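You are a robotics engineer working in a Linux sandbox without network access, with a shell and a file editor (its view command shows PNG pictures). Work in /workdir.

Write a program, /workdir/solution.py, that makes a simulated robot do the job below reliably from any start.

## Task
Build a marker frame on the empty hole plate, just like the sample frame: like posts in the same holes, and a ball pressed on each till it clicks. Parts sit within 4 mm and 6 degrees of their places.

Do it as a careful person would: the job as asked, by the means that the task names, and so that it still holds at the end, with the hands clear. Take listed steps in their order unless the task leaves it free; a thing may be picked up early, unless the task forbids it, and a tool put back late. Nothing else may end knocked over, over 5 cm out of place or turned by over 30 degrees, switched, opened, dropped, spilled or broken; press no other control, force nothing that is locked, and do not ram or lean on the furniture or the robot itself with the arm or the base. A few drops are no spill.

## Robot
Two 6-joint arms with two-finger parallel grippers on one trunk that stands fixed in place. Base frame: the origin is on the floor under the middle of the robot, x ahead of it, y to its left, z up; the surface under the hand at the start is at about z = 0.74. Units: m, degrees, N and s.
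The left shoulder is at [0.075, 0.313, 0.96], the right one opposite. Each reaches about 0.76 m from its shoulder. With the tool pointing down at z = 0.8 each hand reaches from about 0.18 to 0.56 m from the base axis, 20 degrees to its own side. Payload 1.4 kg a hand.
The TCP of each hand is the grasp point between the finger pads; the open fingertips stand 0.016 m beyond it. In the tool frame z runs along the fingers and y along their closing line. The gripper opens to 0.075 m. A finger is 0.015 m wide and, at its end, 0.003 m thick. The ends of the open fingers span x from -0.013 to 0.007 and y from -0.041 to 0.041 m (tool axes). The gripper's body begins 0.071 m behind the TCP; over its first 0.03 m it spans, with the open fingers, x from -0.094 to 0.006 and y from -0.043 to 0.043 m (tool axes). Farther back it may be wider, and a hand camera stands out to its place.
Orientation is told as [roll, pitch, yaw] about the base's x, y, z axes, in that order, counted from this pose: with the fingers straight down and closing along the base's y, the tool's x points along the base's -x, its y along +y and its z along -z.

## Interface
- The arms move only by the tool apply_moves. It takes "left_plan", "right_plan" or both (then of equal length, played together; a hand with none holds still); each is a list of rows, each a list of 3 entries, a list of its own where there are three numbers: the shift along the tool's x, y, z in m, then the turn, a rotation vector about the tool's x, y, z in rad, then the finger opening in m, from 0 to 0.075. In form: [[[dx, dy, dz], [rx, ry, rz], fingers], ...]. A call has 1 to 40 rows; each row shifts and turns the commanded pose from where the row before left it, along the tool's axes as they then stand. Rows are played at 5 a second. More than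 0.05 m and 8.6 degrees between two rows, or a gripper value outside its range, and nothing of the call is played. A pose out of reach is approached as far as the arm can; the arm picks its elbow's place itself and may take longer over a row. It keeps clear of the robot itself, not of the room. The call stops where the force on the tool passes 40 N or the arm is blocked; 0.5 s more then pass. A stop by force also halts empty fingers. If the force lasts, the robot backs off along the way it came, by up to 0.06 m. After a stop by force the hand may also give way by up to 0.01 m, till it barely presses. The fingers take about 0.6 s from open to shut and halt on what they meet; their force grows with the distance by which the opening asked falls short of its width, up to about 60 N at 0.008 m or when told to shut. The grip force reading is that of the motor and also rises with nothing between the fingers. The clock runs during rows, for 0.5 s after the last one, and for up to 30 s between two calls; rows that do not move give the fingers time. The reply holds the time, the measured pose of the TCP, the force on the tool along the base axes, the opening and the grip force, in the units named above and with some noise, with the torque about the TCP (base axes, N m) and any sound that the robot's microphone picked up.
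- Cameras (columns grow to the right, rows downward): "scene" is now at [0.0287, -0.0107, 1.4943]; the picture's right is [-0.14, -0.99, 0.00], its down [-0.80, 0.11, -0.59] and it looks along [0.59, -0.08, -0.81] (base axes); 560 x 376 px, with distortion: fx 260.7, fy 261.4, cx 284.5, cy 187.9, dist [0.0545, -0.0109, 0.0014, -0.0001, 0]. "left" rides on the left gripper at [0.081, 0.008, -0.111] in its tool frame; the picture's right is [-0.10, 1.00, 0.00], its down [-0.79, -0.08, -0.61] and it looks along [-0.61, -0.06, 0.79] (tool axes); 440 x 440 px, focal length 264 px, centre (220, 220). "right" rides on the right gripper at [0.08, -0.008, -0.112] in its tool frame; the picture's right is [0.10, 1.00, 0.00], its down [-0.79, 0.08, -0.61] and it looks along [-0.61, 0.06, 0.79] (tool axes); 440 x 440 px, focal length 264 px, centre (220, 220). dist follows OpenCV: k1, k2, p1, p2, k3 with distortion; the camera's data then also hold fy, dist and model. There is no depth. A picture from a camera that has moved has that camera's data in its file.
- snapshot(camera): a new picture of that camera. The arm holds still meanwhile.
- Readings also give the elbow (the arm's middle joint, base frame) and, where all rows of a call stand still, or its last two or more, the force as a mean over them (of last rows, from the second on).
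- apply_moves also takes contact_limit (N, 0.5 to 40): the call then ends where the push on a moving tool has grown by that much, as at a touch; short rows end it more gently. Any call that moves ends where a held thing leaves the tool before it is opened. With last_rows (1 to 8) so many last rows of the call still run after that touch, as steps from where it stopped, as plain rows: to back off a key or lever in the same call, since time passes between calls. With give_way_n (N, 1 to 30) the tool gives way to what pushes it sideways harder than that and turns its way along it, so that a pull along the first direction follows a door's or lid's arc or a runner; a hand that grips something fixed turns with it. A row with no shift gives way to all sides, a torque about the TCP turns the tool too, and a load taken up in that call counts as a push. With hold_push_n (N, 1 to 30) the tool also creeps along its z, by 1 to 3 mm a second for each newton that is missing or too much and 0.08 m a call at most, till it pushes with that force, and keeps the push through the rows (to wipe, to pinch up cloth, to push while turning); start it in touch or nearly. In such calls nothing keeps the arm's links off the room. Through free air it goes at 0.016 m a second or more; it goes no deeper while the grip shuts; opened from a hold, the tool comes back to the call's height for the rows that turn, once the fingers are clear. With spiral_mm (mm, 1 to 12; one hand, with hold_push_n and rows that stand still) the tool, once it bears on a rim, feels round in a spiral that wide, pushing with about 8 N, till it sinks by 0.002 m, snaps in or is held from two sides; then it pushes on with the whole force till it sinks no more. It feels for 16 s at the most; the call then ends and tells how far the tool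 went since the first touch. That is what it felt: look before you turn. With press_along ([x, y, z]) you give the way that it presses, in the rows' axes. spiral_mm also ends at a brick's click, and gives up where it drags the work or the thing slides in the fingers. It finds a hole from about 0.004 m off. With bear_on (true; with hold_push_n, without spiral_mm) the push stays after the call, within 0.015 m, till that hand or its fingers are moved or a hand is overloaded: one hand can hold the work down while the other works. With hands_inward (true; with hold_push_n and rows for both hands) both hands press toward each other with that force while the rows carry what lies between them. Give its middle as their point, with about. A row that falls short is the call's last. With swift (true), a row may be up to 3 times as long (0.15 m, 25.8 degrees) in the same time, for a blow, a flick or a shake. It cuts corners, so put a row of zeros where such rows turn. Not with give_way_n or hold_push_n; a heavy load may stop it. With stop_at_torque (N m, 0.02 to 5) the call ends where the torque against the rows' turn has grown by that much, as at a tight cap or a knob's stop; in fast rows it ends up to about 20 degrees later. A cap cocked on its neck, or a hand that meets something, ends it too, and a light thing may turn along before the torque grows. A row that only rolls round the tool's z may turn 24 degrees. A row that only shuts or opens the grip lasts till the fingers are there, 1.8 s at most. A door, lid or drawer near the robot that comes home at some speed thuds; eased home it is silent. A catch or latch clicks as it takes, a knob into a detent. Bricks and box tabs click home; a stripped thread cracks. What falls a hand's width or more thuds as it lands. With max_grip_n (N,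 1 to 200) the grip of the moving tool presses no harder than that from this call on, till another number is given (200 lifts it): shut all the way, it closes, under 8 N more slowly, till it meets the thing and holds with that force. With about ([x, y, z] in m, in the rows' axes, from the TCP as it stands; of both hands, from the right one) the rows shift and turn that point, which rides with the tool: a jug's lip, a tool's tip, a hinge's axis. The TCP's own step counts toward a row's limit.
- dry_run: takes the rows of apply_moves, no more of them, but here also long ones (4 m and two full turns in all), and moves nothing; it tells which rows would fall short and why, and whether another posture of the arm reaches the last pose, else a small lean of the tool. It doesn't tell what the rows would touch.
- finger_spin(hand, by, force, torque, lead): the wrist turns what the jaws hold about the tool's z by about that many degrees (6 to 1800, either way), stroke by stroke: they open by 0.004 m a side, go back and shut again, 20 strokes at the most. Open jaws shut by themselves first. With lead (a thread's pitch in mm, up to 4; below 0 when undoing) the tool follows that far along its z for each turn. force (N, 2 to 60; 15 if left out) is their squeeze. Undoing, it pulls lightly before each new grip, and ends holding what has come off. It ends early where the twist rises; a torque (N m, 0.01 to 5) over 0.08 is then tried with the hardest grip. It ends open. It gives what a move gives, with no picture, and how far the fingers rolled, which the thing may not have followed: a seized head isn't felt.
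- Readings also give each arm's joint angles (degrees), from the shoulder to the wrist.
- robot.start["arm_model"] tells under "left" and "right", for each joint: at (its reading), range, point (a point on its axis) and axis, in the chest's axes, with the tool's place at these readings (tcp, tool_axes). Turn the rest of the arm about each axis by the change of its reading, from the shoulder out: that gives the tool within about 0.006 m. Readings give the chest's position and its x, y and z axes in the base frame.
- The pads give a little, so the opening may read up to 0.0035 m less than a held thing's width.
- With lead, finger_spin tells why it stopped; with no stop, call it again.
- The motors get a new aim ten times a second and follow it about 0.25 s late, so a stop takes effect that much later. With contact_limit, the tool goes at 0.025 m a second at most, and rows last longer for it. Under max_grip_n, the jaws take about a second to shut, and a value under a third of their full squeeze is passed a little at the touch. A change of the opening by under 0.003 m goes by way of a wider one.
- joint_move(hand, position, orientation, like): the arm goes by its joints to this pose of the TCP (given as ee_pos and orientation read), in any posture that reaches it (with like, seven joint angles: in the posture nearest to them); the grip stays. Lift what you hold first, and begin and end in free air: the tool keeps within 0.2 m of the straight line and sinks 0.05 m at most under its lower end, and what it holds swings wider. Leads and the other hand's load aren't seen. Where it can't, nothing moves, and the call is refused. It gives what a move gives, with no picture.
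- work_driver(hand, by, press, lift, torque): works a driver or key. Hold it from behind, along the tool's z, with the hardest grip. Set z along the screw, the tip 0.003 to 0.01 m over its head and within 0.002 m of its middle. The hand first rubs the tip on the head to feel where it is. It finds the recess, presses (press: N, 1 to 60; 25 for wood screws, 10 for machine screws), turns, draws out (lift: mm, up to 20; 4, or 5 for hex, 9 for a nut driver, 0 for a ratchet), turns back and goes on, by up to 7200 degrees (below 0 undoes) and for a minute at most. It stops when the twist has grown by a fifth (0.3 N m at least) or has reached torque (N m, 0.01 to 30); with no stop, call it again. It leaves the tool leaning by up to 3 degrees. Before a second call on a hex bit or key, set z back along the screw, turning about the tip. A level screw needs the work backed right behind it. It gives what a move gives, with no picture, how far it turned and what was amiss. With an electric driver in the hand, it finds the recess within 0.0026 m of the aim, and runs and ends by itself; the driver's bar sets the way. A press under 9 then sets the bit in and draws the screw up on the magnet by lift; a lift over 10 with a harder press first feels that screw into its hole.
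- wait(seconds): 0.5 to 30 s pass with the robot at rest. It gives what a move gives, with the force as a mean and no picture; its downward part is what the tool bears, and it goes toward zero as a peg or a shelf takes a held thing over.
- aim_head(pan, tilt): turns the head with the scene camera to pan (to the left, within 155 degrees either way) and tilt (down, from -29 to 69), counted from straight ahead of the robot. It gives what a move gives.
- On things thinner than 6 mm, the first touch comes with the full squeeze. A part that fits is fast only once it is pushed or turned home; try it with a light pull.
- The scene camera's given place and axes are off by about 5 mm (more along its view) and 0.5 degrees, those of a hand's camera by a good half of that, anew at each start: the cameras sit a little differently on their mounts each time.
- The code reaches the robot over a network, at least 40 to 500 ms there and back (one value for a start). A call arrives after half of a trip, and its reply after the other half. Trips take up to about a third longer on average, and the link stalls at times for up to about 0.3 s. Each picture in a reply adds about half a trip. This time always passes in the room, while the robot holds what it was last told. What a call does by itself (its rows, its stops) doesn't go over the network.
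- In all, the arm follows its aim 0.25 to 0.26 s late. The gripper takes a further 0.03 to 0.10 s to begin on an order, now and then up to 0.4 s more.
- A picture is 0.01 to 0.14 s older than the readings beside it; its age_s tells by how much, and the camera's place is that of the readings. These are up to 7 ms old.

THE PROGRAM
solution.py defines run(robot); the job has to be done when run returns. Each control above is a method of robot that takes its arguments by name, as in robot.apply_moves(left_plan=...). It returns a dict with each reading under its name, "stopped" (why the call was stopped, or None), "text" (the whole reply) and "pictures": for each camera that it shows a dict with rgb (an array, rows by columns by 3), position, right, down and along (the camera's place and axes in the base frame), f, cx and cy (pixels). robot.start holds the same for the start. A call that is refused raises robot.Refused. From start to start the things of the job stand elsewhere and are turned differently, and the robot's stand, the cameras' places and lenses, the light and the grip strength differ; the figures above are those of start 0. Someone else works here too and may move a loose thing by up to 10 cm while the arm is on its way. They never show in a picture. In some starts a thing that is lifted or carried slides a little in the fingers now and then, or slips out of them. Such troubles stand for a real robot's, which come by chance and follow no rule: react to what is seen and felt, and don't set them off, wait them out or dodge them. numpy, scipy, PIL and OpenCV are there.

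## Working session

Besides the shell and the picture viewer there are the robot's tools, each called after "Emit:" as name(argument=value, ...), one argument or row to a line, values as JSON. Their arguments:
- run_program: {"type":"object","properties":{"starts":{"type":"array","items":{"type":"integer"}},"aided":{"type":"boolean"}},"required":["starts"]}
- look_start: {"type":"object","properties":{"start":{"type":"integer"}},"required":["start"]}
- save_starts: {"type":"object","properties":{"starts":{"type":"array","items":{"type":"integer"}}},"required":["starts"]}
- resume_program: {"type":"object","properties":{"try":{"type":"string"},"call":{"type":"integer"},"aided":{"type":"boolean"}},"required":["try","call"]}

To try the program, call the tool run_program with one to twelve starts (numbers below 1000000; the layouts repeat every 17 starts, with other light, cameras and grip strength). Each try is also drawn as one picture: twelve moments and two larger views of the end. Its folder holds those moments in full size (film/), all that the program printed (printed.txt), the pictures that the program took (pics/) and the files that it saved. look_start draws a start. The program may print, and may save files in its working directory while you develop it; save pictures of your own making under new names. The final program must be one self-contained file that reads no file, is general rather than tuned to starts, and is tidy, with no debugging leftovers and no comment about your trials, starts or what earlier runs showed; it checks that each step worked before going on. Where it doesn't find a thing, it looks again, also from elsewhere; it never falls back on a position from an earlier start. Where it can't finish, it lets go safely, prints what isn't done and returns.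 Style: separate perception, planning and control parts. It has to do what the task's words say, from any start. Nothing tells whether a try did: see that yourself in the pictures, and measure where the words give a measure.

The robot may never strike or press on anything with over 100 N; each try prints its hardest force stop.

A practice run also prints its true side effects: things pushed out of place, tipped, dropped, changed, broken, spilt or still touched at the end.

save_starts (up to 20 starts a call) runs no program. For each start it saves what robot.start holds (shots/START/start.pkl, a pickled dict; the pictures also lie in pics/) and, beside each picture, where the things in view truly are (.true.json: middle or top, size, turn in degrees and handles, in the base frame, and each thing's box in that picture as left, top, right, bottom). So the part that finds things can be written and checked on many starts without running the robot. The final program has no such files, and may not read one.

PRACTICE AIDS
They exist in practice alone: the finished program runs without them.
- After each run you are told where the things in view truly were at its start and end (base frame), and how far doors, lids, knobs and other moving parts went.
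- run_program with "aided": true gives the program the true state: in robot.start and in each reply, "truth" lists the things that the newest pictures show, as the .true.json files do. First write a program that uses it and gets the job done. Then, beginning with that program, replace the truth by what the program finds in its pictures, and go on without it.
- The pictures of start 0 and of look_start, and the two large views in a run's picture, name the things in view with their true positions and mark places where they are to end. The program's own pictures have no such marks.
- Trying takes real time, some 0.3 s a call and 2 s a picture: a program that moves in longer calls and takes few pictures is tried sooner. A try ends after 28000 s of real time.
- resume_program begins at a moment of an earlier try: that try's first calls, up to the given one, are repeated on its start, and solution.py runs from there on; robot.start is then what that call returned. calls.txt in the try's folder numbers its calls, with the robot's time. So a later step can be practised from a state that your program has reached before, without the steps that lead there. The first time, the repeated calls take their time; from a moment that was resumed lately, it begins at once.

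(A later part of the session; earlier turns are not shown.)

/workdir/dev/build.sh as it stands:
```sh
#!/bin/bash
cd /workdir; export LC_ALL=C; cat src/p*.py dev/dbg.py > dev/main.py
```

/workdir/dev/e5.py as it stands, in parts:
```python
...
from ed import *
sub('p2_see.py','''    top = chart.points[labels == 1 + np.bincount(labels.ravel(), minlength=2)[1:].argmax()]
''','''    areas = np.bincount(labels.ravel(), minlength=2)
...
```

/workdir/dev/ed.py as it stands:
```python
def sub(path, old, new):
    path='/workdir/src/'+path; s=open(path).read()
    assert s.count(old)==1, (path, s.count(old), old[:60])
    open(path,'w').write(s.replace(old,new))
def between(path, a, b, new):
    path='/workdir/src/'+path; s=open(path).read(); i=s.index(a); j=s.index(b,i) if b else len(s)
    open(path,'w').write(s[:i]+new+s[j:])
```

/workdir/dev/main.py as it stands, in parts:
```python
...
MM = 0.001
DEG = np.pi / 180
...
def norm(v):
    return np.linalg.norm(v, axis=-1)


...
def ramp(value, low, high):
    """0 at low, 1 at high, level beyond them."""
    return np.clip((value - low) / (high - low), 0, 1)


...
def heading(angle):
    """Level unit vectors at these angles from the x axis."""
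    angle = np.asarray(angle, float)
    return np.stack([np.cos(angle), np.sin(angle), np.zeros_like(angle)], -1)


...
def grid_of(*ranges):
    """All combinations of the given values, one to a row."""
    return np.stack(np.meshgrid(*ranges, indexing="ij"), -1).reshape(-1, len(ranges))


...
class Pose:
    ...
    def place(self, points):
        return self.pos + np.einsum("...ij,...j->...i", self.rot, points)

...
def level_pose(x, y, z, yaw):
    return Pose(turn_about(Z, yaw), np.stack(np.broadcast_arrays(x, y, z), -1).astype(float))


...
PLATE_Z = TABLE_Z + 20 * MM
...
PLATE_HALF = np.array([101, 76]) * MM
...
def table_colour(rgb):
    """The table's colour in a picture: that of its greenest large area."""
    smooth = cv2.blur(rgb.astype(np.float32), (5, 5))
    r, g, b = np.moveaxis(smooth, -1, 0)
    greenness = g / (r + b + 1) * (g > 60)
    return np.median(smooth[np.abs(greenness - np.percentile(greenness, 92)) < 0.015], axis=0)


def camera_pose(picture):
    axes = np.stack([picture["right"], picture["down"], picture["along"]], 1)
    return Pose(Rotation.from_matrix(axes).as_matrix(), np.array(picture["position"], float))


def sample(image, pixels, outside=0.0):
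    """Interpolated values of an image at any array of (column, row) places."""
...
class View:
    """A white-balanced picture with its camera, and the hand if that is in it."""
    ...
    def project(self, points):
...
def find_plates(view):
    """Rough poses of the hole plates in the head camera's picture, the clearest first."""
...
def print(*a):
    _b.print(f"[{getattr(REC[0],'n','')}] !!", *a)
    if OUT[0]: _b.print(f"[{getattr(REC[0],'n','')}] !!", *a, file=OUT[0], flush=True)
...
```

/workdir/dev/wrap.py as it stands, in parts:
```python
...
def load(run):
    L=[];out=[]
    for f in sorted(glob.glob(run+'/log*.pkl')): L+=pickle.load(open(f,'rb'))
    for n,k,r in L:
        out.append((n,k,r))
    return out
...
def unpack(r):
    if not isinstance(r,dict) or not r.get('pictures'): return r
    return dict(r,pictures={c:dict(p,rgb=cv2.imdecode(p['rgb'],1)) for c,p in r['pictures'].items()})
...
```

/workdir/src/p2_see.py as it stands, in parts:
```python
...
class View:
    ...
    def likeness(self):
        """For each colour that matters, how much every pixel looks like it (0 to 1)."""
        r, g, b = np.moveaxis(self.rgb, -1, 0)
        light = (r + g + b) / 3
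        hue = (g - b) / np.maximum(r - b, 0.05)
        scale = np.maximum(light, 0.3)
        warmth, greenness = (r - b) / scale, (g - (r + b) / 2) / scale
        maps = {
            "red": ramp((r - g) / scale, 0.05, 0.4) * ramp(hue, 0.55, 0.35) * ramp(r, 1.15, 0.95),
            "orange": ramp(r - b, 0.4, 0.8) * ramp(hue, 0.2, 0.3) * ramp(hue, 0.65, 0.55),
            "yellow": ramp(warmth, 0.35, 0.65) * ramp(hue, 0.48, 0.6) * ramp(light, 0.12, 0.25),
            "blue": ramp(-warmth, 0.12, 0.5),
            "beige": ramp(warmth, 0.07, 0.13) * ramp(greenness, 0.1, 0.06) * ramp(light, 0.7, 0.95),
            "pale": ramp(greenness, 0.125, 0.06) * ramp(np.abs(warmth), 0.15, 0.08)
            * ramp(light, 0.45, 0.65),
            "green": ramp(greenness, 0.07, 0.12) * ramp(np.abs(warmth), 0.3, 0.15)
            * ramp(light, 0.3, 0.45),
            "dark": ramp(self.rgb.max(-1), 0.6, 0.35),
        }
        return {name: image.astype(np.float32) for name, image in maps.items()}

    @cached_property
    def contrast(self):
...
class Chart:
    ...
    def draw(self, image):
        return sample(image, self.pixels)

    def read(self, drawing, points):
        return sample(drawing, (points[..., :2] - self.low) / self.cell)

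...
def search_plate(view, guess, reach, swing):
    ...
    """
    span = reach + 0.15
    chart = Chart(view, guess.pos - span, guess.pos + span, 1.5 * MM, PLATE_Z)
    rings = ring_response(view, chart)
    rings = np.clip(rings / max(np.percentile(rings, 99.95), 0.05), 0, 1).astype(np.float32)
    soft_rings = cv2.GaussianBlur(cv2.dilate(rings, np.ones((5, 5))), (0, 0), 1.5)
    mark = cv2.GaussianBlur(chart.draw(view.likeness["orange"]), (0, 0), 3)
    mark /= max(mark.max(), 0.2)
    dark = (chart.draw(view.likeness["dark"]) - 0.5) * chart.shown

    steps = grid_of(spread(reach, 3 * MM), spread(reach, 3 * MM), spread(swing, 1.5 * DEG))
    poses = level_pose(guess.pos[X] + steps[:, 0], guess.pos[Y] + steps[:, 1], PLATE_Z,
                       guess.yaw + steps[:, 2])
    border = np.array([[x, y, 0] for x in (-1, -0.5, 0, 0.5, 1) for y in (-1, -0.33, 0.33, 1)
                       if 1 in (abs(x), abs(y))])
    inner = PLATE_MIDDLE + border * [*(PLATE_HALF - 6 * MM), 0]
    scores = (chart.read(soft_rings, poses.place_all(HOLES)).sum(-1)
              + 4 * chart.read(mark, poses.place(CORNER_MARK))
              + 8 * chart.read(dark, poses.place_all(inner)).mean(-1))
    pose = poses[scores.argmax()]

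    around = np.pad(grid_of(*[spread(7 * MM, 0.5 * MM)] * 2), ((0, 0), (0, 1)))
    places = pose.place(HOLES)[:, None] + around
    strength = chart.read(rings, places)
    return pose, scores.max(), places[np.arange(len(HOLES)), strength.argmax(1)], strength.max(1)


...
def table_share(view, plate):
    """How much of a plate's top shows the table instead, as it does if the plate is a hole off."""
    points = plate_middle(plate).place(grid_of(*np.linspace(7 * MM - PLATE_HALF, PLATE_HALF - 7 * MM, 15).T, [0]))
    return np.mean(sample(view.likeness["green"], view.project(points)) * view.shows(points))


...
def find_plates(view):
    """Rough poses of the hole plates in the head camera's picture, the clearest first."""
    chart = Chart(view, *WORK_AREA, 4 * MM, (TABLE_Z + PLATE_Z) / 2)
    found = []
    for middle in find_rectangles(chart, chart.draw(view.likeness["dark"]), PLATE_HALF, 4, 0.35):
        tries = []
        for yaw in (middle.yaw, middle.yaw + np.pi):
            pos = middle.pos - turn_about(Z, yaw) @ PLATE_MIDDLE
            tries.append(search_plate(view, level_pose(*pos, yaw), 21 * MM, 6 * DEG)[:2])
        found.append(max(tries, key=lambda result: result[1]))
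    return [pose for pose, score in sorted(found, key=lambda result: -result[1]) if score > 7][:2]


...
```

```bash
cd /workdir; cat src/p3_plan.py; ls dev; ls runs | tail -15; cat dev/n.sh
```

```text
# =============================================================================
# Planning: what is where, and room for the hand
# =============================================================================

@dataclass(frozen=True, eq=False)
class Block:
    """Something in the way: a rounded rectangle, from the floor up to its pose."""
    pose: Pose
    half: np.ndarray
    radius: float = 0.0
    room: float = 10 * MM    # how far the hand would like to keep from it

    @classmethod
    def around(cls, part):
        radius = part.kind.radius
        low, high = part.at(radius - part.kind.below), part.at(part.kind.above - radius)
        middle, run = (low + high) / 2, high - low
        pose = level_pose(*middle[:2], max(low[Z], high[Z]) + radius, np.arctan2(run[Y], run[X]))
        return cls(pose, np.array([norm(run[:2]) / 2, 0]), radius, 18 * MM)

    def gaps(self, points):
        local = (points - self.pose.pos) @ self.pose.rot
        x, y = np.abs(local[..., X]) - self.half[X], np.abs(local[..., Y]) - self.half[Y]
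        beside = np.hypot(np.maximum(x, 0), np.maximum(y, 0)) - self.radius
        above = local[..., Z]
        return np.where(np.minimum(beside, above) > 0, np.hypot(beside, above), np.maximum(beside, above))


TABLE = Block(level_pose(0.57, 0, TABLE_Z, 0), np.array([0.5, 0.7]))
ROBOT_BODY = Block(level_pose(-0.03, 0, 0.89, 0), np.array([0.2, 0.5]), room=28 * MM)

# Points on the motor that stands out from the wrist and does not roll with the tool.
WRIST_MOTOR = np.array([[x, 35 * np.sin(angle), 35 * np.cos(angle)] for x in (-102, -82, -60)
                        for angle in spread(120 * DEG, 30 * DEG)]) * MM


def least_gaps(blocks, poses, points):
    """For each pose and block, how near these points of the tool come to it."""
    placed = poses.place_all(points)
    reach = norm(points).max() + 0.05
    gaps = [block.gaps(placed).min(-1) if block.gaps(poses.pos).min() < reach
            else np.full(poses.pos.shape[:-1], 0.05) for block in blocks]
    return np.stack(gaps, -1)


@lru_cache
def hand_points(opening):
    """Points on the skin of the fingers, the gripper's body and its camera."""
    half = []
    for z in np.array([16, 8, 1, -6, -16, -26, -37, -48, -60]) * MM:
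        far, thickness = np.interp(z, FINGER_Z, FINGER_FAR_X), np.interp(z, FINGER_Z, FINGER_THICKNESS)
        xs = np.linspace(far, FINGER_NEAR_X, 2 + int((FINGER_NEAR_X - far) / (14 * MM)))
        half.append(grid_of(xs, opening / 2 + np.array([0, thickness]), [z]))
    half.append(grid_of([-98 * MM, -86 * MM], opening / 2 + np.array([0, 14, 28]) * MM, [-55 * MM]))
    half.append(grid_of(np.linspace(-97, 9, 7), [9, 28, 47], [-70]) * MM)
    half.append(grid_of([-97, 9], [9, 28, 47], [-90, -110]) * MM)
    half.append(grid_of([25, 45], [8], [-122]) * MM)
    half += [grid_of([x], [9, 26], [z]) * MM for x, z in ((66, -117), (79, -107), (93, -98), (108, -118), (85, -139))]
    half = np.vstack(half)
    return np.vstack([half, half * [1, -1, 1]])


def hand_gaps(blocks, model, q, points):
    """For each posture and block, how near these points of the tool, or the wrist's motor, come to it."""
    poses = model.pose(q)
    unrolled = Pose(poses.rot @ turn_about(Z, model.side * q[:, 5]), poses.place(-WRIST_TO_TCP))
    return np.minimum(least_gaps(blocks, poses, points), least_gaps(blocks, unrolled, WRIST_MOTOR))


def part_points(part):
    """Points on the skin of a part."""
    first, second = across(part.axis)
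    ring = np.array([first, second, -first, -second]) * part.kind.radius
    heights = np.linspace(-part.kind.below, part.kind.body, 5)
    return (part.origin + heights[:, None, None] * part.axis + ring).reshape(-1, 3)


@dataclass(frozen=True)
class Slot:
    """One part of the frame: a post in a hole, or the ball on that post."""
    kind: Kind
    hole: int
    post: Kind

    def __str__(self):
        return f"{self.kind.name} at {HOLE_NAMES[self.hole]}"

    def on(self, plate):
        return seated(self.kind, plate, self.hole, self.post)

    @property
    def base(self):
        return Slot(self.post, self.hole, self.post)


@dataclass(frozen=True)
class Layout:
    """Where everything on the table is."""
    table: Block
    plate: Pose
    sample: Pose
    slots: tuple
    filled: frozenset = frozenset()
    loose: tuple = ()
    holders: tuple = ()
    clutter: tuple = ()

    @property
    def plates(self):
        return self.plate, self.sample

    @property
    def missing(self):
        return [slot for slot in self.slots if slot not in self.filled]

    def mounted(self, but=None):
        return ([slot.on(self.sample) for slot in self.slots]
                + [slot.on(self.plate) for slot in self.filled if slot != but])

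    def slabs(self):
        return ([Block(plate_middle(plate), PLATE_HALF) for plate in self.plates]
                + [Block(holder, HOLDER_HALF) for holder in self.holders])

    def walls(self):
        """Behind and beside the table there may be walls."""
        ways = np.array([[1, 0], [0, 1], [0, -1]]) * (self.table.half + 1)
        return [Block(self.table.pose.shifted([*way, 1]), np.ones(2), room=20 * MM) for way in ways]

    def blocks(self, but=None):
        """Everything that is in the way, but for one loose part or filled slot."""
        parts = [part for part in self.loose if part is not but] + self.mounted(but)
        return [TABLE, ROBOT_BODY, *self.walls(), *self.slabs(), *(Block(*patch) for patch in self.clutter),
                *map(Block.around, parts)]

    def on_table(self, part):
        return covers(self.table.pose, self.table.half, part.middle, -25 * MM)

    def support(self, point):
        """The height of what a part at this place rests on."""
        return max([TABLE_Z] + [slab.pose.pos[Z] for slab in self.slabs() if covers(slab.pose, slab.half, point)])


# =============================================================================
# Planning: grips and stances
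# =============================================================================

SPINS = np.arange(0, 360, 6) * DEG
LEANS = np.arange(-39, 52, 3) * DEG
SQUARE = np.array([0, 180]) * DEG
CAMERA_IN_TOOL = np.array([81, 0, -111]) * MM
LOOK_LIFT = 75 * MM
IMPOSSIBLE = 1000.0


@dataclass(frozen=True, eq=False)
class Stance:
    """A pose of the tool at a part, and that part in the tool frame."""
    cost: float
    tool: Pose
    grip: Part


def cost_of(option):
    return option.cost


def pick_opening(grip):
    return 2 * (grip.kind.radius + abs(grip.origin[Y])) + 20 * MM


def tilt_of(grip):
    """How far the tool leans when the gripped part is upright."""
    return np.arctan2(-grip.axis[X], -grip.axis[Z])


@lru_cache
def upright_grips(kind):
    """An upright part in the tool frame, for each lean of the tool."""
    pad = np.array([-1, 0, 4] if kind is BALL else [2, 0, 10]) * MM
    tilts = np.r_[-10:35:5, 33:54:3, 53:63:2] * DEG
    usual = max(kind.body / 2 + 1 * MM, kind.body - 16 * MM)
    heights = np.where(tilts < 52 * DEG, usual, kind.body - 7 * MM) * (kind is not BALL)
    return [Part(kind, pad - axis * height, axis) for axis, height in zip(UP @ tool_rotation(tilts, 0.0), heights)]


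def hanging(grip):
    """A gripped post after it has slid down till the fingertips are on its stud."""
    slide = grip.kind.body + 3 * MM - dot(FINGER_TIP - grip.origin, grip.axis)
    return replace(grip, origin=grip.at(-slide)) if slide > 7 * MM else grip


def stance_costs(model, poses, grip, blocks):
    """For tool poses with this grip: how much the hand lacks ease, room and sight of the part."""
    q = model.joints(poses)
    possible = in_range(q) & in_range(model.joints(poses.shifted(LOOK_LIFT * UP)), 3 * DEG)
    possible &= poses.rot[:, Z, Z] < -0.4
    costs = np.full(len(q), IMPOSSIBLE)
    if not possible.any():
        return costs
    poses, q = poses[possible], q[possible]
    gaps = hand_gaps(blocks, model, q, hand_points(round(pick_opening(grip), 3)))
    wanted = np.array([block.room for block in blocks])
    crowding = np.sum((np.maximum(wanted - gaps, 0) / (5 * MM)) ** 2, -1)
    crowding[np.any(gaps < wanted / 7, -1)] = IMPOSSIBLE
    sight_lines = np.linspace([grip.tip, grip.origin], [CAMERA_IN_TOOL] * 2, 14)[2:].reshape(-1, 3)
    parts = [block for block in blocks if block.radius] or [ROBOT_BODY]
    hidden = 2 * ramp(least_gaps(parts, poses, sight_lines).min(-1), 9 * MM, 2 * MM)
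    to_limit = np.minimum(q - JOINT_RANGE[0], JOINT_RANGE[1] - q).min(-1)
    strain = ((q[:, 5] / (80 * DEG)) ** 2 + ((q[:, 4] - np.pi / 2) / (45 * DEG)) ** 2
              + 2 * ramp(q[:, 2], 65 * DEG, 34 * DEG) + 2 * ramp(to_limit, 8 * DEG, 0)
              + 30 * poses.rot[:, Z, Y] ** 2)
    costs[possible] = np.minimum(crowding + hidden + strain, IMPOSSIBLE)
    return costs


def upright_stance(model, grip, part, blocks):
    """The best of the tool poses that put the gripped part where an upright part is."""
    rot = tool_rotation(tilt_of(grip), 0.0)
    rot = turn_about(Z, SPINS) @ turn_between(rot @ grip.axis, UP) @ rot
    poses = Pose(rot, part.origin - rot @ grip.origin)
    costs = stance_costs(model, poses, grip, blocks)
    return Stance(costs.min(), poses[costs.argmin()], grip)


def lying_stances(model, part, blocks, skews, aside=0.0):
    """Ways to grip a lying part, with the tool's yaw off the part's heading by one of the skews.

    A ball's middle then sits so far aside from the tool's middle plane.
    """
    lean, skew = grid_of(LEANS, skews).T
    rot = tool_rotation(lean, np.arctan2(part.axis[Y], part.axis[X]) + skew)
    if part.kind is BALL:
        pad, spot = np.array([1.5 * MM, aside, 8.5 * MM]), part.origin
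    else:
        pad, spot = np.array([3.5, 0, 13]) * MM, part.at(part.kind.body - 6 * MM)
    poses = Pose(rot, spot - rot @ pad)
    costs = stance_costs(model, poses, Part(part.kind, pad), blocks) + (10 if aside else 25) * np.sin(skew) ** 2
    return [Stance(costs[index], poses[index], part.moved(poses[index].inverse()))
            for index in np.flatnonzero(costs < IMPOSSIBLE)]


def ways_to_take(model, part, blocks):
    """The stances from which a part can be gripped.  A lying ball may also be taken askew or endwise."""
    if part.upright:
        return [upright_stance(model, grip, part, blocks) for grip in upright_grips(part.kind)]
    if part.kind is not BALL:
        return lying_stances(model, part, blocks, SQUARE)
    stances = lying_stances(model, part, blocks, np.add.outer(SQUARE, spread(56 * DEG, 8 * DEG)).ravel())
    for sign in (-1, 1):
        stances += lying_stances(model, part, blocks, sign * 90 * DEG + spread(16 * DEG, 4 * DEG), -sign * 4 * MM)
    return stances


def shifted_to(stance, part):
    """A stance's tool pose, following the part to where it has been found since."""
    tool, planned = stance.tool, stance.grip.moved(stance.tool)
    swing = np.arctan2(np.cross(planned.axis, part.axis)[Z], dot(planned.axis[:2], part.axis[:2]))
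    if not part.upright and abs(swing) < 15 * DEG:
        tool = tool.turned(turn_about(Z, swing), planned.middle)
    return tool.shifted(part.middle - planned.middle)


def nearest_pose(grip, part, tool):
    """The tool pose that puts the gripped part where part is, turning least from tool."""
    rot = turn_between(tool.rot @ grip.axis, part.axis) @ tool.rot
    return Pose(rot, part.origin - rot @ grip.origin)


# =============================================================================
# Planning: paths
# =============================================================================

ROW_STEP, ROW_TURN = 22 * MM, 5 * DEG
TRAVEL_ROOM = 24 * MM
ARCHES = np.array([0, 5, 10, 15]) * DEG


def straight(start, end, step=ROW_STEP):
    """Poses on the straight way from start to end, without start."""
    swing = turn_vector(end.rot @ start.rot.T)
    count = int(np.ceil(max(norm(end.pos - start.pos) / step, norm(swing) / ROW_TURN, 1)))
    shares = np.linspace(0, 1, count + 1)[1:, None]
    return Pose(turn(shares * swing) @ start.rot, start.pos + shares * (end.pos - start.pos))


def sweep(model, start, end, arch):
    """Joint angles from one pose to another, slowing toward the end; midway the shoulder lifts by arch."""
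    first, last = model.joints(start), model.joints(end)
    rows = max(norm(end.pos - start.pos) / ROW_STEP, np.abs(last - first).max() / ROW_TURN) + 2 * arch / ROW_TURN
    shares = 1 - (1 - np.linspace(0, 1, int(1.15 * rows) + 3)[1:, None]) ** 1.5
    return first + shares * (last - first) - arch * np.sin(np.pi * shares) * (JOINTS == SHOULDER_JOINT)


def route(model, start, end, blocks, points):
    """Joint angles that rise, cross and sink from start to end, as low as leaves room."""
    best = (np.inf, None)
    for arch, level in grid_of(ARCHES, np.arange(min(start.pos[Z], end.pos[Z]), 1.0, 10 * MM)):
        first, last = (pose.shifted(max(level - pose.pos[Z], 0) * UP) for pose in (start, end))
        if not in_range(model.joints(first), 6 * DEG) or not in_range(model.joints(last), 6 * DEG):
            continue
        crossing = sweep(model, first, last, arch)
        path = [model.joints(straight(start, first))] if level > start.pos[Z] else []
        path += [crossing] + ([model.joints(straight(last, end, 15 * MM))] if level > end.pos[Z] else [])
        path = np.vstack(path)
        if not in_range(path, 6 * DEG).all():
            continue
        halfway = (crossing + np.vstack([model.joints(first), crossing[:-1]])) / 2
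        gaps = hand_gaps(blocks, model, np.vstack([crossing, halfway]), points)
        lack = np.sum(np.maximum(TRAVEL_ROOM - gaps, 0) ** 2)
        if lack < best[0]:
            best = (lack, path)
        if lack == 0:
            break
    return best[1]


def park_pose(side):
    """Where a hand hides nothing from the head camera."""
    return Pose(tool_rotation(0.0, 10 * DEG * side), np.array([0.27, 0.395 * side, 0.96]))


def search_poses(side):
    """Poses from which a hand's camera sweeps its half of the table."""
    return [Pose(tool_rotation(tilt * DEG, side * yaw * DEG), np.array([x, side * y, 0.95]))
            for x, y, tilt, yaw in ((0.28, 0.36, -10, 5), (0.3, 0.24, -10, -35), (0.33, 0.08, 0, -40),
                                    (0.46, 0.12, 10, -25), (0.46, 0.3, 10, 0))]


def viewing_postures(model, plate, blocks, count):
    """Joint angles, as unlike each other as may be, from which the camera sees the plate well."""
    tilt, swing, distance, aside = grid_of(np.array([0, 15, 30, 40]) * DEG, spread(50 * DEG, 25 * DEG),
                                           [0.24, 0.29, 0.34, 0.4, 0.46], spread(20 * DEG, 20 * DEG)).T
    yaw = bearing(model.side, plate.pos) + swing
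    slant = np.minimum(tilt + 18 * DEG, np.maximum(45 * DEG, tilt + 15 * DEG))
    eye = plate.pos + distance[:, None] * (np.cos(slant)[:, None] * UP
                                           - np.sin(slant)[:, None] * heading(yaw + aside))
    rot = tool_rotation(tilt, yaw)
    poses = Pose(rot, eye - rot @ CAMERA_IN_TOOL)
    q = model.joints(poses)
    usable = in_range(q) & (poses.pos[:, X] > 0.25)
    usable &= hand_gaps(blocks, model, np.nan_to_num(q), hand_points(FULL_OPENING)).min(-1) > 27 * MM
    q, blur = q[usable], (distance / np.cos(slant))[usable]
    if not len(q):
        return q
    q = q[blur <= max(0.49, np.sort(blur)[:3 * count].max())]
    traits = q * [3, 1.5, 1, 1.5, 1.5, 1]
    chosen = [norm(traits - traits.mean(0)).argmin()]
    while len(chosen) < min(count, len(q)):
        chosen.append(norm(traits[:, None] - traits[chosen]).min(1).argmax())
    return q[chosen[:1] + sorted(chosen[1:], key=lambda index: q[index, 5])]
__pycache__
aims.py
ball4.pkl
build.sh
cal.pkl
cal_extract.py
cal_fit.py
cal_fit2.py
col.py
dbg.py
e1.py
e2.py
e3.py
e4.py
e5.py
e6.py
ed.py
ev_013_start0.pkl
ev_013_start8.pkl
exp1.py
exp2.py
exp3.py
fallback_024.py
fallback_027.py
fallback_028.py
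fallback_030.py
final.py
final_solution.py
fitfk.py
gaps.py
harvest.py
jumps.py
kin.py
main.py
mont.py
n.sh
near.py
path_gap.py
plate_tr.py
pnp0.py
r1.py
r10.py
r11.py
r12.py
r13.py
r14.py
r15.py
r16.py
r17.py
r18.py
r19.py
r2.py
r20.py
r3.py
r30.py
r4.py
r5.py
r6.py
r7.py
r8.py
r9.py
reach.py
replay.py
resume_stub.sh
rings0.py
routes.py
rp.py
sheet.py
shot.py
src_v1
src_v2
src_v3
src_v4
src_v5
stats.py
stiff.py
stub_main.py
t_14.py
t_all.py
t_ball.py
t_ball2.py
t_ball3.py
t_ball4.py
t_ball5.py
t_ball6.py
t_bias.py
t_cal.py
t_choice.py
t_col.py
t_creep.py
t_creep2.py
t_dips.py
t_dry.py
t_dry2.py
t_f40.py
t_flip.py
t_flip2.py
t_flip3.py
t_hold.py
t_lean.py
t_misc.py
t_plan.py
t_route.py
t_sample.py
t_scene.py
t_share.py
t_size.py
t_slips.py
t_sv.py
t_table.py
tips.py
tr.py
trk.py
txt.py
undef.py
v
wrap.py
028_start110
028_start111
029_start108
030_start112
030_start113
030_start114
030_start115
030_start116
030_start117
030_start118
030_start119
030_start120
030_start121
030_start122
030_start123
#!/bin/bash
# n.sh RUN from to [exclude-regex]
awk -v a=$2 -v b=$3 '{n=substr($1,2)+0; if(n>=a&&n<=b)print}' /workdir/runs/$1/notes.txt | grep -Ev "holder|${4:-survey}" | cut -c1-${W:-150}
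```

```bash
cd /workdir; cp -r src dev/src_v6; ls runs/030_start115 | head -20; ls runs/030_start115/pics | grep scene | head -12; cat dev/t_flip3.py; cat dev/shot.py; cat dev/wrap.py; cat dev/stub_main.py
```

```text
calls.txt
film
film.png
log00.pkl
log01.pkl
log02.pkl
log03.pkl
log04.pkl
log05.pkl
log06.pkl
log07.pkl
main_used.py
notes.txt
pics
printed.txt
solution.py
000_scene.json
000_scene.png
010_scene.json
010_scene.png
011_scene.json
011_scene.png
013_scene.json
013_scene.png
014_scene.json
014_scene.png
016_scene.json
016_scene.png
import sys;sys.path.insert(0,'/workdir/dev')
import glob,pickle,numpy as np,wrap,main as M,time
from main import *
from builtins import print
def allr(pic,reach,swing):
    view=View(pic,camera_pose(pic),table_colour(pic['rgb']))
    chart = Chart(view, *WORK_AREA, 4 * MM, (TABLE_Z + PLATE_Z) / 2)
    out=[]
    for middle in find_rectangles(chart, chart.draw(view.likeness["dark"]), PLATE_HALF, 4, 0.35):
        tries=[]
        for yaw in (middle.yaw, middle.yaw + np.pi):
            pos = middle.pos - turn_about(Z, yaw) @ PLATE_MIDDLE
            p,s=search_plate(view, level_pose(*pos, yaw), reach * MM, swing * DEG)[:2]
            tries.append((s,p))
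        tries.sort(key=lambda t:-t[0])
        out.append((tries[0][0],tries[0][0]-tries[1][0],tries[0][1]))
    return sorted(out,key=lambda t:-t[0])
for run in sorted(glob.glob('/workdir/runs/'+sys.argv[1])):
    L=wrap.load(run)
    ns=[n for n,(name,k,r) in enumerate(L) if name=='snapshot' and k['camera']=='scene']
    rows=[]
    for n in ns[::int(sys.argv[4])]:
        o=allr(wrap.unpack(L[n][2])['pictures']['scene'],float(sys.argv[2]),float(sys.argv[3]))
        rows.append([o[0][0],o[0][1],o[1][0] if len(o)>1 else 0,o[1][1] if len(o)>1 else 0,o[2][0] if len(o)>2 else 0])
    r=np.array(rows)
    print(run[-12:],len(r),'best min %.1f marg %.1f | second min %.1f marg %.1f | third max %.1f'%(*r.min(0)[:4],r[:,4].max()),flush=True)
"""shot.py RUN n,n,.. [scale] : the pictures taken at or before these calls, side by side"""
import sys;sys.path.insert(0,'/workdir/dev');import wrap,glob,cv2,numpy as np
L=wrap.load(sorted(glob.glob('/workdir/runs/'+sys.argv[1]))[0]);ims=[];sc=float(sys.argv[3]) if len(sys.argv)>3 else 1
for n in map(int,sys.argv[2].split(',')):
    while not(isinstance(L[n][2],dict) and L[n][0]=='snapshot'):n-=1
    p=wrap.unpack(L[n][2])['pictures'][L[n][1]['camera']]['rgb'][...,::-1]
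    if p.shape[0]==440:p=p[::-1,::-1]
    p=cv2.resize(np.ascontiguousarray(p),None,fx=sc,fy=sc,interpolation=cv2.INTER_CUBIC);cv2.putText(p,str(n),(5,20),0,0.6,(0,0,255),2);ims.append(p)
h=max(i.shape[0] for i in ims);ims=[np.pad(i,((0,h-i.shape[0]),(0,0),(0,0))) for i in ims]
cv2.imwrite('/workdir/dev/v/m.png',np.hstack(ims))
import pickle,glob,cv2,os,numpy as np
class Refused(Exception): pass
def load(run):
    L=[];out=[]
    for f in sorted(glob.glob(run+'/log*.pkl')): L+=pickle.load(open(f,'rb'))
    for n,k,r in L:
        out.append((n,k,r))
    return out
def pack(r):
    if not isinstance(r,dict) or not r.get('pictures'): return r
    return dict(r,pictures={c:dict(p,rgb=cv2.imencode('.png',p['rgb'],[cv2.IMWRITE_PNG_COMPRESSION,1])[1]) for c,p in r['pictures'].items()})
def unpack(r):
    if not isinstance(r,dict) or not r.get('pictures'): return r
    return dict(r,pictures={c:dict(p,rgb=cv2.imdecode(p['rgb'],1)) for c,p in r['pictures'].items()})
class End(BaseException): pass
class Rec:
    """Records calls; replays the first `upto` calls of an earlier log."""
    def __init__(S,robot,run=None,upto=None):
        S.robot=robot;S.Refused=robot.Refused if robot else Refused
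        S.old=load(run) if run else []
        if upto is not None:S.old=S.old[:upto+1]
        S.start=unpack(S.old[0][2]) if S.old else robot.start
        S.log=[('start',{},pack(dict(S.start)))];S.truth=None
    @property
    def n(S): return len(S.log)-1
    def __getattr__(S,name):
        def f(**k):
            if len(S.log)<len(S.old):
                n,k0,r=S.old[len(S.log)]
                if n!=name: raise End(f'replay diverged at {len(S.log)}: {n} vs {name}')
                S.log.append((n,k0,r));r=unpack(r)
                if isinstance(r,str): raise S.Refused(r)
            else:
                if S.robot is None: raise End('end of log')
                try: r=getattr(S.robot,name)(**k)
                except S.Refused as e:
                    S.log.append((name,k,str(e)));raise
                S.log.append((name,k,pack(r)))
            if r.get('truth') is not None:S.truth=r['truth']
            return r
        return f
    def save(S):
        for i in range(0,len(S.log),120): pickle.dump(S.log[i:i+120],open('log%02d.pkl'%(i//120),'wb'))
import sys,shutil,importlib.util; sys.path.insert(0,'/workdir/dev')
import wrap
def run(robot):
    shutil.copy('/workdir/dev/main.py','main_used.py')
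    import main
    R=main.REC[0]=wrap.Rec(robot); main.OUT[0]=open('notes.txt','w')
    try: main.run(R)
    finally: R.save()
```

```bash
cd /workdir; python3 dev/shot.py 030_start115 14 2.2; cat dev/dbg.py
```

```text
# ---- development only
np.set_printoptions(precision=2, suppress=True, linewidth=220)
REC = [None]
import sys as _sys, builtins as _b
OUT = [None]
def print(*a):
    _b.print(f"[{getattr(REC[0],'n','')}] !!", *a)
    if OUT[0]: _b.print(f"[{getattr(REC[0],'n','')}] !!", *a, file=OUT[0], flush=True)
def _fmt(a):
    if isinstance(a, Part): return f"{a.kind.name[0]}@{np.round(a.origin*1000,1)}" + ("" if a.tilt < 0.01 else f"ax{a.axis}")
    if isinstance(a, (float, np.floating)): return f"{a:.2f}"
    return str(a)
def note(arm, tag, *a):
    R = REC[0]; x = ""
    if R is None: return
    if arm is not None:
        r = arm.reply
        if tag in ('dipped', 'sunk', 'pushed', 'gripped', 'gap', 'down'): x = f" F={np.round(arm.force)} w={arm.width*1000:.1f} {r.get('heard') or ''}"
    _b.print(f"[{getattr(R,'n','')}]{'' if arm is None else arm.name[0]} {tag}", *map(_fmt, a), x, file=OUT[0] or _sys.stdout, flush=True)
def note_truth(arm, slot):
    T = getattr(REC[0], 'truth', None)
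    if not T: return
    p = arm.held.moved(arm.pose).middle
    note(None, "      truth", [(t['name'][:6], t['centre'], t['tilt']) for t in T if t['name'] == 'hole plate' or (t['name'].endswith(('post', 'ball')) and norm(np.array(t['centre'][:2]) - p[:2]) < 0.02)], "thought", np.round(p, 4).tolist())
```

View /workdir/dev/v/m.png

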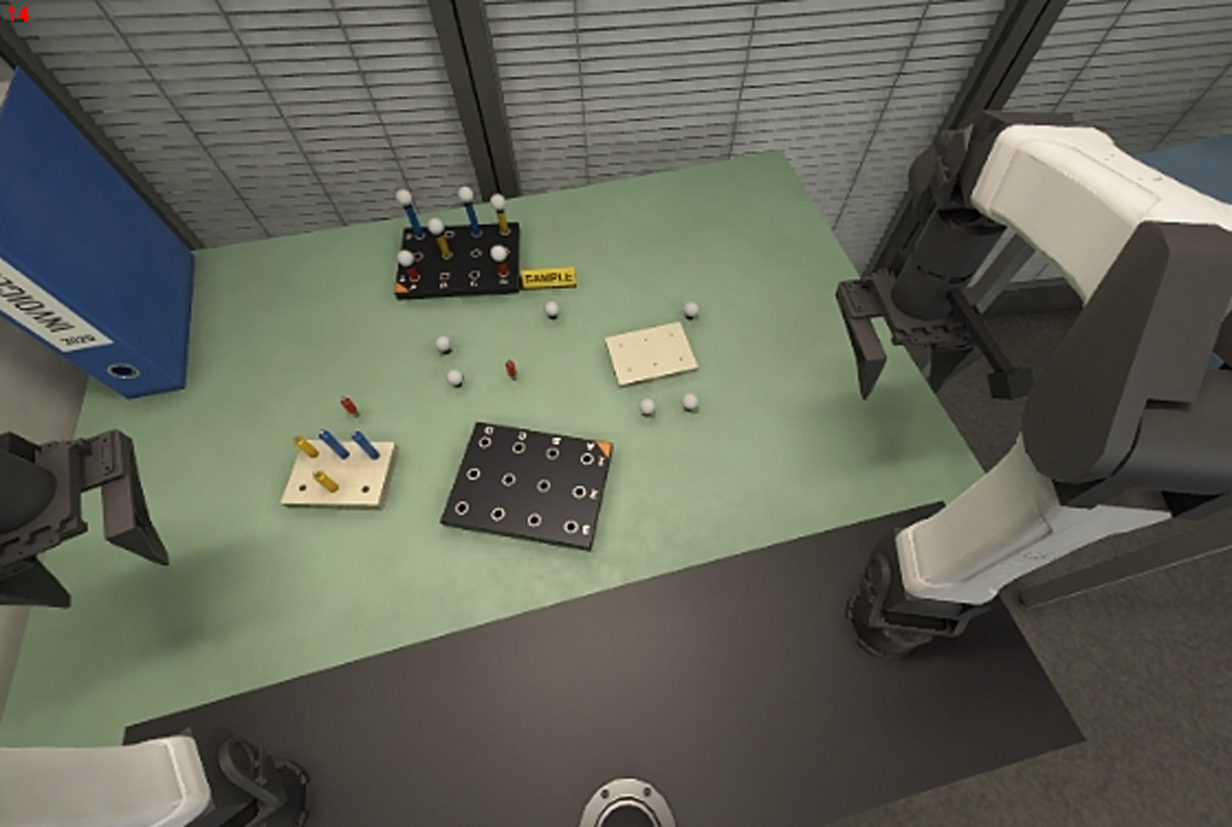

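```bash
cd /workdir; python3 - <<'E'
import sys;sys.path.insert(0,'dev')
import wrap
L=wrap.load('runs/030_start115')
r=L[14][2]
for t in r['truth'][:6]: print(t)
print([t['name'] for t in r['truth']])
E
ls runs | awk -F_ '{print $1}' | uniq -c | tail -14; du -sh runs; df -h /workdir | tail -1
```

```text
{'name': 'hole plate', 'centre': [0.353, 0.034, 0.75], 'size': [0.204, 0.154, 0.02], 'yaw': 65.0, 'tilt': 0, 'foot_top_z': [0.74, 0.76]}
{'name': 'short post', 'centre': [0.539, 0.029, 0.765], 'size': [0.013, 0.013, 0.05], 'yaw': -29.0, 'tilt': 0, 'foot_top_z': [0.74, 0.79]}
{'name': 'short post', 'centre': [0.534, 0.266, 0.765], 'size': [0.013, 0.013, 0.05], 'yaw': 140.0, 'tilt': 0, 'foot_top_z': [0.74, 0.79]}
{'name': 'medium post', 'centre': [0.411, 0.291, 0.779], 'size': [0.013, 0.013, 0.068], 'yaw': -107.0, 'tilt': 0, 'foot_top_z': [0.745, 0.813]}
{'name': 'medium post', 'centre': [0.471, 0.317, 0.779], 'size': [0.013, 0.013, 0.068], 'yaw': -107.0, 'tilt': 0, 'foot_top_z': [0.745, 0.813]}
{'name': 'long post', 'centre': [0.447, 0.236, 0.788], 'size': [0.013, 0.013, 0.086], 'yaw': -107.0, 'tilt': 0, 'foot_top_z': [0.745, 0.831]}
['hole plate', 'short post', 'short post', 'medium post', 'medium post', 'long post', 'long post', 'marker ball', 'marker ball', 'marker ball', 'marker ball', 'marker ball', 'marker ball', 'post holder', 'ball holder']
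      2 015
      4 018
     12 019
      1 020
      8 021
      1 022
      1 023
      1 024
      8 025
      9 026
     12 027
     12 028
      1 029
     12 030
7.4G	runs
/dev/vda        252G  9.3G   72G  12% /
```

```bash
cd /workdir; cat > dev/mk_heads.py <<'E'
import sys;sys.path.insert(0,'/workdir/dev')
import glob,pickle,wrap,numpy as np
out=[]
for run in sorted(glob.glob('/workdir/runs/0[123]*')):
    if int(run.split('/')[-1][:3])<19: continue
    try:L=wrap.load(run)
    except Exception as e: continue
    ns=[n for n,(name,k,r) in enumerate(L) if name=='snapshot' and k['camera']=='scene' and isinstance(r,dict) and r.get('truth')]
    if len(ns)<4: continue
    for n in (ns[1],ns[len(ns)//2],ns[-1]):
        out.append((run.split('/')[-1],n,L[n][2]))
pickle.dump(out,open('/workdir/dev/heads.pkl','wb'));print(len(out))
E
time python3 dev/mk_heads.py
cat > dev/t_heads.py <<'E'
import sys;sys.path.insert(0,'/workdir/dev')
import pickle,numpy as np,wrap,main as M,time
from main import *
from builtins import print
from multiprocessing import Pool
H=pickle.load(open('/workdir/dev/heads.pkl','rb'))
def one(i):
    run,n,r=H[i];pic=wrap.unpack(r)['pictures']['scene']
    view=View(pic,camera_pose(pic),table_colour(pic['rgb']))
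    T=[t for t in r['truth'] if t['name']=='hole plate']
    if not T: return None
    T=T[0];sc=[]
    old=M.search_plate
    def sp(*a):
        o=old(*a);sc.append((o[1],o[0]));return o
    M.search_plate=sp;t0=time.time()
    ps=find_plates(view);M.search_plate=old;dt=time.time()-t0
    err=[(norm(p.pos[:2]-np.array(T['centre'][:2]))/MM,abs((p.yaw/DEG-T['yaw']+180)%360-180)) for p in ps]
    good=[s for s,p in sc if any(p is q for q in ps)]
    bad=[s for s,p in sc if not any(norm(p.pos-q.pos)<0.008 and abs((p.yaw-q.yaw+np.pi)%(2*np.pi)-np.pi)<0.1 for q in ps)]
    own=[max([s for s,p in sc if norm(p.pos-q.pos)<0.08 and abs((p.yaw-q.yaw+np.pi)%(2*np.pi)-np.pi)>0.3]+[0]) for q in ps]
    marg=[[s for s,p in sc if p is q][0]-o for q,o in zip(ps,own)]
    return run,n,len(ps),min(err,default=(999,999)),min(good,default=0),max(bad,default=0),min(marg,default=0),dt
if __name__=='__main__':
    R=[r for r in Pool(2).map(one,range(len(H))) if r]
    for r in R:
        if r[2]<2 or r[3][0]>16 or r[3][1]>3 or r[6]<1.5: print(r[0],r[1],r[2],np.round(r[3],1),np.round(r[4:],1))
    A=np.array([[*r[3],*r[4:]] for r in R]);print(len(R));print(np.percentile(A,[0,2,10,50,90,98,100],axis=0).round(1))
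E
bash dev/build.sh; time python3 dev/t_heads.py
```

```text
228
019_start20 9 2 [16.6  0.5] [13.3 10.4  6.3  0.2]
019_start20 924 2 [16.6  0.5] [13.3  8.7  6.2  0.2]
019_start24 361 2 [17.  1.] [13.3  9.5  4.9  0.2]
019_start29 9 2 [22.  1.] [13.3 11.9  4.8  0.2]
019_start29 190 2 [22.  1.] [13.3 10.9  4.7  0.2]
019_start29 410 2 [22.  1.] [13.2  9.8  5.1  0.2]
021_start20 450 2 [16.8  0.5] [13.1  8.7  6.4  0.2]
025_start24 402 2 [17.  1.] [12.9  9.3  5.   0.2]
025_start42 9 2 [18.4  0.5] [12.4 10.7  6.8  0.2]
025_start42 187 2 [20.1  0.5] [12.8  9.7  6.7  0.2]
025_start42 390 2 [17.5  0.5] [11.7  8.5  5.9  0.2]
027_start69 9 2 [16.3  1. ] [12.5 11.9  5.2  0.2]
028_start102 9 2 [18.  0.] [15.  10.9  5.9  0.2]
028_start102 159 2 [18.  0.] [15.  10.5  5.8  0.2]
028_start102 497 2 [17.2  0. ] [15.   9.5  5.6  0.2]
028_start106 9 2 [22.   0.5] [11.8 11.6  5.7  0.2]
028_start106 255 2 [20.9  0. ] [11.8 12.2  4.9  0.2]
028_start106 501 2 [20.9  0. ] [12.4  8.9  5.6  0.2]
030_start115 9 1 [461.7 165.5] [14.1  8.8  5.3  0.2]
030_start115 427 1 [461.7 165.5] [14.8  9.6  5.3  0.2]
030_start115 896 1 [461.7 165.5] [14.9  9.6  5.3  0.2]
228
[[  1.    0.    8.4   6.4   3.    0.2]
 [  1.4   0.   10.3   7.1   3.6   0.2]
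 [  2.3   0.   11.5   8.1   4.2   0.2]
 [  8.5   0.5  12.9   9.9   5.4   0.2]
 [ 15.8   1.   14.5  12.2   6.6   0.2]
 [ 22.    2.2  15.   12.8   7.1   0.3]
 [461.7 165.5  15.1  13.4   7.4   0.3]]
real	0m8.951s
user	0m3.764s
sys	0m2.248s

real	0m27.053s
user	0m51.757s
sys	0m1.127s
```

```bash
cd /workdir; cat > /tmp/a.py <<'E'
import sys;sys.path.insert(0,'/workdir/dev')
import pickle,numpy as np,wrap,main as M
from main import *
from builtins import print
H=pickle.load(open('/workdir/dev/heads.pkl','rb'))
rows=[]
for run,n,r in H[::3]:
    pic=wrap.unpack(r)['pictures']['scene'];view=View(pic,camera_pose(pic),table_colour(pic['rgb']))
    ps=find_plates(view);T=[t for t in r['truth'] if t['name']=='hole plate'][0]
    P=level_pose(*T['centre'][:2],PLATE_Z,T['yaw']*DEG)
    pts=P.place(grid_of([-45,5,55],[-21,29],[0])*MM)
    c=sample(cv2.blur(view.rgb,(3,3)),view.project(pts));R,G,B=c.T;l=c.mean(1);s=np.maximum(l,0.3)
    ring=P.place(heading(np.arange(24)*15*DEG)*0.15)-[0,0,0.02];c2=sample(view.rgb,view.project(ring));l2=c2.mean(1)
    g2=(c2[:,1]-(c2[:,0]+c2[:,2])/2)/np.maximum(l2,.3)
    rows.append((run,np.median(l),np.median((R-B)/s),np.median((G-(R+B)/2)/s),np.median(l2),np.median(g2),np.percentile(g2,25)))
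rows.sort(key=lambda r:-r[1])
for r in rows[:14]+rows[-3:]:print(r[0],np.round(r[1:],2))
E
python3 /tmp/a.py
```

```text
030_start115 [ 0.44 -0.04 -0.03  1.11  0.13  0.13]
026_start64 [ 0.38 -0.04 -0.02  1.04  0.14  0.14]
027_start81 [ 0.37 -0.06 -0.03  1.02  0.15  0.14]
030_start121 [ 0.36 -0.02 -0.02  1.02  0.15  0.14]
027_start70 [ 0.36 -0.03 -0.03  1.04  0.14  0.13]
028_start104 [ 0.35 -0.09 -0.03  1.    0.14  0.14]
028_start105 [ 0.34 -0.05 -0.04  1.09  0.14  0.13]
030_start122 [ 0.32 -0.05 -0.02  1.05  0.15  0.14]
021_start18 [ 0.32 -0.06 -0.03  1.03  0.15  0.14]
028_start109 [ 0.32 -0.04 -0.03  1.02  0.14  0.12]
019_start18 [ 0.31 -0.06 -0.03  1.02  0.15  0.14]
026_start54 [ 0.31 -0.05 -0.02  1.03  0.14  0.13]
025_start24 [ 0.31 -0.09 -0.04  0.98  0.14  0.13]
021_start24 [ 0.31 -0.09 -0.04  0.99  0.14  0.13]
025_start48 [ 0.22 -0.06 -0.03  0.92  0.16  0.14]
027_start72 [ 0.22 -0.06 -0.03  0.94  0.15  0.14]
028_start106 [ 0.21 -0.06 -0.03  1.01  0.15  0.14]
```

```bash
cd /workdir; python3 - <<'E'
import sys;sys.path.insert(0,'dev')
from ed import *
sub('p2_see.py','''            "dark": ramp(self.rgb.max(-1), 0.6, 0.35),
        }
''','''            "dark": ramp(self.rgb.max(-1), 0.6, 0.35),
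        }
        glossy = ramp(greenness, 0.08, 0.03) * ramp(np.abs(warmth), 0.25, 0.15) * ramp(light, 0.9, 0.7)
        maps["plate"] = np.maximum(maps["dark"], glossy)
''')
sub('p2_see.py','''    dark = (chart.draw(view.likeness["dark"]) - 0.5) * chart.shown
''','''    top = (chart.draw(view.likeness["plate"]) - 0.5) * chart.shown
''')
sub('p2_see.py','8 * chart.read(dark, poses','8 * chart.read(top, poses')
sub('p2_see.py','chart.draw(view.likeness["dark"]), PLATE_HALF, 4, 0.35)','chart.draw(view.likeness["plate"]), PLATE_HALF, 4, 0.35)')
sub('p2_see.py','''    return [pose for pose, score in sorted(found, key=lambda result: -result[1]) if score > 7][:2]''',
'''    found.sort(key=lambda result: -result[1])
    return [pose for pose, score in found if score > 7 and table_share(view, pose) < 0.1][:2]''')
E
bash dev/build.sh; python3 dev/t_heads.py | tail -14; grep -n "MOVE\|!!" runs/030_start116/notes.txt | cut -c1-170 | head -24
```

```text
028_start102 9 2 [18.  0.] [15.2 10.9  6.2  0.3]
028_start102 159 2 [18.  0.] [15.3 10.5  6.1  0.2]
028_start102 497 2 [17.2  0. ] [15.2  9.7  5.6  0.2]
028_start106 9 2 [22.   0.5] [11.9 11.6  5.7  0.2]
028_start106 255 2 [20.9  0. ] [11.8 12.2  4.9  0.3]
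028_start106 501 2 [20.9  0. ] [12.4  8.9  5.7  0.3]
228
[[ 0.7  0.   8.6  6.7  3.   0.2]
 [ 1.   0.  10.4  7.1  3.6  0.2]
 [ 2.6  0.  11.5  8.2  4.4  0.2]
 [ 8.4  0.5 12.9 10.1  5.4  0.3]
 [16.1  1.  14.6 12.2  6.4  0.3]
 [20.9  1.5 15.1 13.   7.   0.3]
 [22.8  3.  15.3 13.5  7.4  0.3]]
22:[53] MOVE 1 m@[542.5 225.  760. ] medium post at B2 39.00 2.90 True None 
57:[79] MOVE -1 s@[367.4  34.3 755. ] short post at A1 20.00 0.65 True None 
96:[107] MOVE 1 l@[562.  185.9 755. ] long post at A3 42.00 3.51 True None 
131:[133] MOVE -1 m@[506.  169.5 760. ] medium post at D3 42.00 3.68 True None 
167:[160] MOVE -1 l@[575.1 146.1 755. ] long post at C3 51.00 11.64 True None 
226:[204] MOVE 1 s@[747.6 139.  755. ] short post at D1 59.00 18.06 False None 
238:[221] MOVE -1 s@[ 380. -280.  755.] short post at D1 10.00 0.32 True None 
283:[253] MOVE -1 b@[398.  -74.5 760. ] ball at D3 25.00 1.86 True None 
326:[280] MOVE -1 b@[ 524.5 -240.5  760. ] ball at D1 5.00 0.57 True None 
364:[306] MOVE -1 b@[ 582. -420.  760.] ball at A1 20.00 0.85 True None 
406:[336] MOVE -1 b@[ 414.  -202.5  760. ] ball at B2 25.00 1.25 True None 
457:[368] MOVE -1 b@[ 642.5 -282.   760. ] ball at A3 39.00 3.23 True None 
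495:[395] MOVE -1 b@[ 418. -378.  760.] ball at C3 30.00 2.81 True None 
507:[403] !! the long post at C3 does not show
531:[430] MOVE -1 b@[ 360. -260.  760.] ball at C3 42.00 16.55 True None 
548:[443] !! the long post at C3 does not show
572:[470] MOVE -1 b@[ 440. -260.  760.] ball at C3 30.00 32.81 True None 
588:[481] !! the long post at C3 does not show
612:[508] MOVE -1 b@[ 360. -260.  760.] ball at C3 42.00 46.54 True None 
636:[526] !! the long post at C3 does not show
661:[554] MOVE -1 b@[ 440. -260.  760.] ball at C3 30.00 62.81 True None 
676:[564] !! the long post at C3 does not show
703:[617] MOVE -1 b@[ 355.5 -255.5  760. ] ball at C3 48.00 88.08 True None 
723:[631] !! the long post at C3 does not show
```

```bash
cd /workdir; W=190 dev/n.sh 030_start116 160 203; grep inspect runs/030_start116/notes.txt | grep C3 | head -8; python3 dev/shot.py 030_start116 187,192,197 1.1
```

```text
[160] MOVE -1 l@[575.1 146.1 755. ] long post at C3 51.00 11.64 True None 
[162] study 0.94 1.00 l@[579.8 150.8 755. ] 
[162] study 0.76 0.38 l@[652.9 231.1 746.5]ax[-0.67 -0.74 -0.  ] 
[164]r at 0.72 l@[573.6 144.9 755. ] [ 4.53  4.54 -3.53] 
[164]r steer [12.22  3.93 -0.99] 
[165]r CREEP [-0.03  2.17 -1.61  0.31  0.04 -0.01] 
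[165]r steer [-5.72  8.39 -1.75] 
[167]r steer [ 2.35  6.07 -2.33] 
[168]r steer [ 3.39 -2.31  0.81] 
[170]r at 0.67 l@[576.3 147.4 755. ] [ 3.37  3.3  -2.17] 
[170]r steer [ 4.53 -5.68  1.54] 
[171]r CREEP [-0.03  0.11 -0.64 -1.02  0.43  0.  ] 
[171]r steer [ 4.94  2.51 -0.05] 
[173]r steer [5.2  1.75 0.06] 
[174]r steer [-3.81 -0.86  0.03] 
[176]r at 0.67 l@[577.  148.4 755. ] [ 2.61  2.58 -1.65] 
[176]r steer [ 0.83 -2.23  0.66] 
[177]r steer [-1.05  1.01  0.71] 
[178]r at 0.57 l@[578.  149.4 755. ] [ 1.61  1.6  -1.01] 
[178]r steer [-1.8   1.15  0.66] 
[178]r gripping [37.15 -0.73 38.23] [-0.77  0.   -0.63] 
[179]r gripped  F=[2. 1. 0.] w=10.2 
[182]r plate 3 [ 0.62 -1.79  0.72] [ 0.04  0.04 -0.19] 
[182] refit 0.96 
[182]r held [-1.17  0.38 -0.24] size cue z 2.93 view 60.72 
[184]r plate 4 [-0.25 -0.15 -0.06] [-0.01 -0.01 -0.05] 
[184] refit 0.74 
[184]r held [0.18 0.34 0.02] size cue z 3.42 view 61.22 
[184]r steer [11.93 -4.81 -1.78] 
[185]r steer [11.7  -1.31  0.24] 
[186]r steer [11.77 -0.36  0.86] 
[187]r steer [11.44  0.01 -0.16] 
[188]r plate 4 [-0.25  0.72  0.15] [ 0.   -0.05  0.02] 
[188] refit 0.83 
[188]r held [-0.04 -0.13 -0.  ] size cue z 3.28 view 61.99 
[188]r steer [11.41 -0.31 -1.14] 
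[189]r steer [11.37 -0.39 -0.31] 
[190]r plate 4 [-0.49  1.02 -0.02] [-0.02 -0.03  0.04] 
[190] refit 0.83 
[190]r held [0.03 0.   0.  ] size cue z 3.12 view 61.97 
[190]r steer [11.41 -0.25 -0.75] 
[190]       truth [('hole p', [0.553, -0.088, 0.75], 0), ('long p', [0.597, -0.12, 0.821], 1)] thought [0.6062, -0.1191, 0.8168] 
[191]r dipped [-2.92 -2.31 -7.99]  F=[-0.  0.  0.] w=10.2 
[192]r plate 6 [-0.38  0.34 -0.52] [-0.03  0.03 -0.01] 
[192] refit 0.81 
[192]r held [-0.03  0.2  -0.01] size cue z 3.48 view 60.07 
[192]r gap [-2.98 -1.49  7.6 ]  F=[-0.  0.  0.] w=10.2 
[194]r pushed 4 [-1.89  0.67  3.64]  F=[1. 0. 7.] w=10.1 
[195]r plate 5 [-2.15  0.94 -3.76] [0.   0.43 0.11] 
[195] refit 0.83 
[195]r held [ 0.03 -0.13  0.01] size cue z 3.20 view 60.71 
[195]r gap [ 0.35 -0.49  7.75]  F=[1. 0. 7.] w=10.1 
[196]r pushed 9 [-4.08  0.87  0.25]  F=[-5. -1. 14.] w=10.2 
[197]r plate not seen 
[197] refit 0.81 
[197]r held [-0.03 -0.01 -0.01] size cue z 3.33 view 60.02 
[197]r gap [-4.06  0.86  0.28]  F=[-5. -1. 14.] w=10.2 
[197]       truth [('hole p', [0.553, -0.088, 0.75], 0), ('long p', [0.595, -0.121, 0.803], 0)] thought [0.601, -0.1193, 0.7913] 
[429] inspect long post at C3 [0.   0.49 1.   1.  ] 
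[429] inspect ball at C3 [0. 0.] 
[469] inspect long post at C3 [0.   0.48 1.   1.  ] 
[469] inspect ball at C3 [0. 0.] 
[507] inspect long post at C3 [0.  0.5 1.  1. ] 
[507] inspect ball at C3 [0. 0.] 
[553] inspect long post at C3 [0.   0.47 1.   1.  ] 
[553] inspect ball at C3 [0. 0.] 
```

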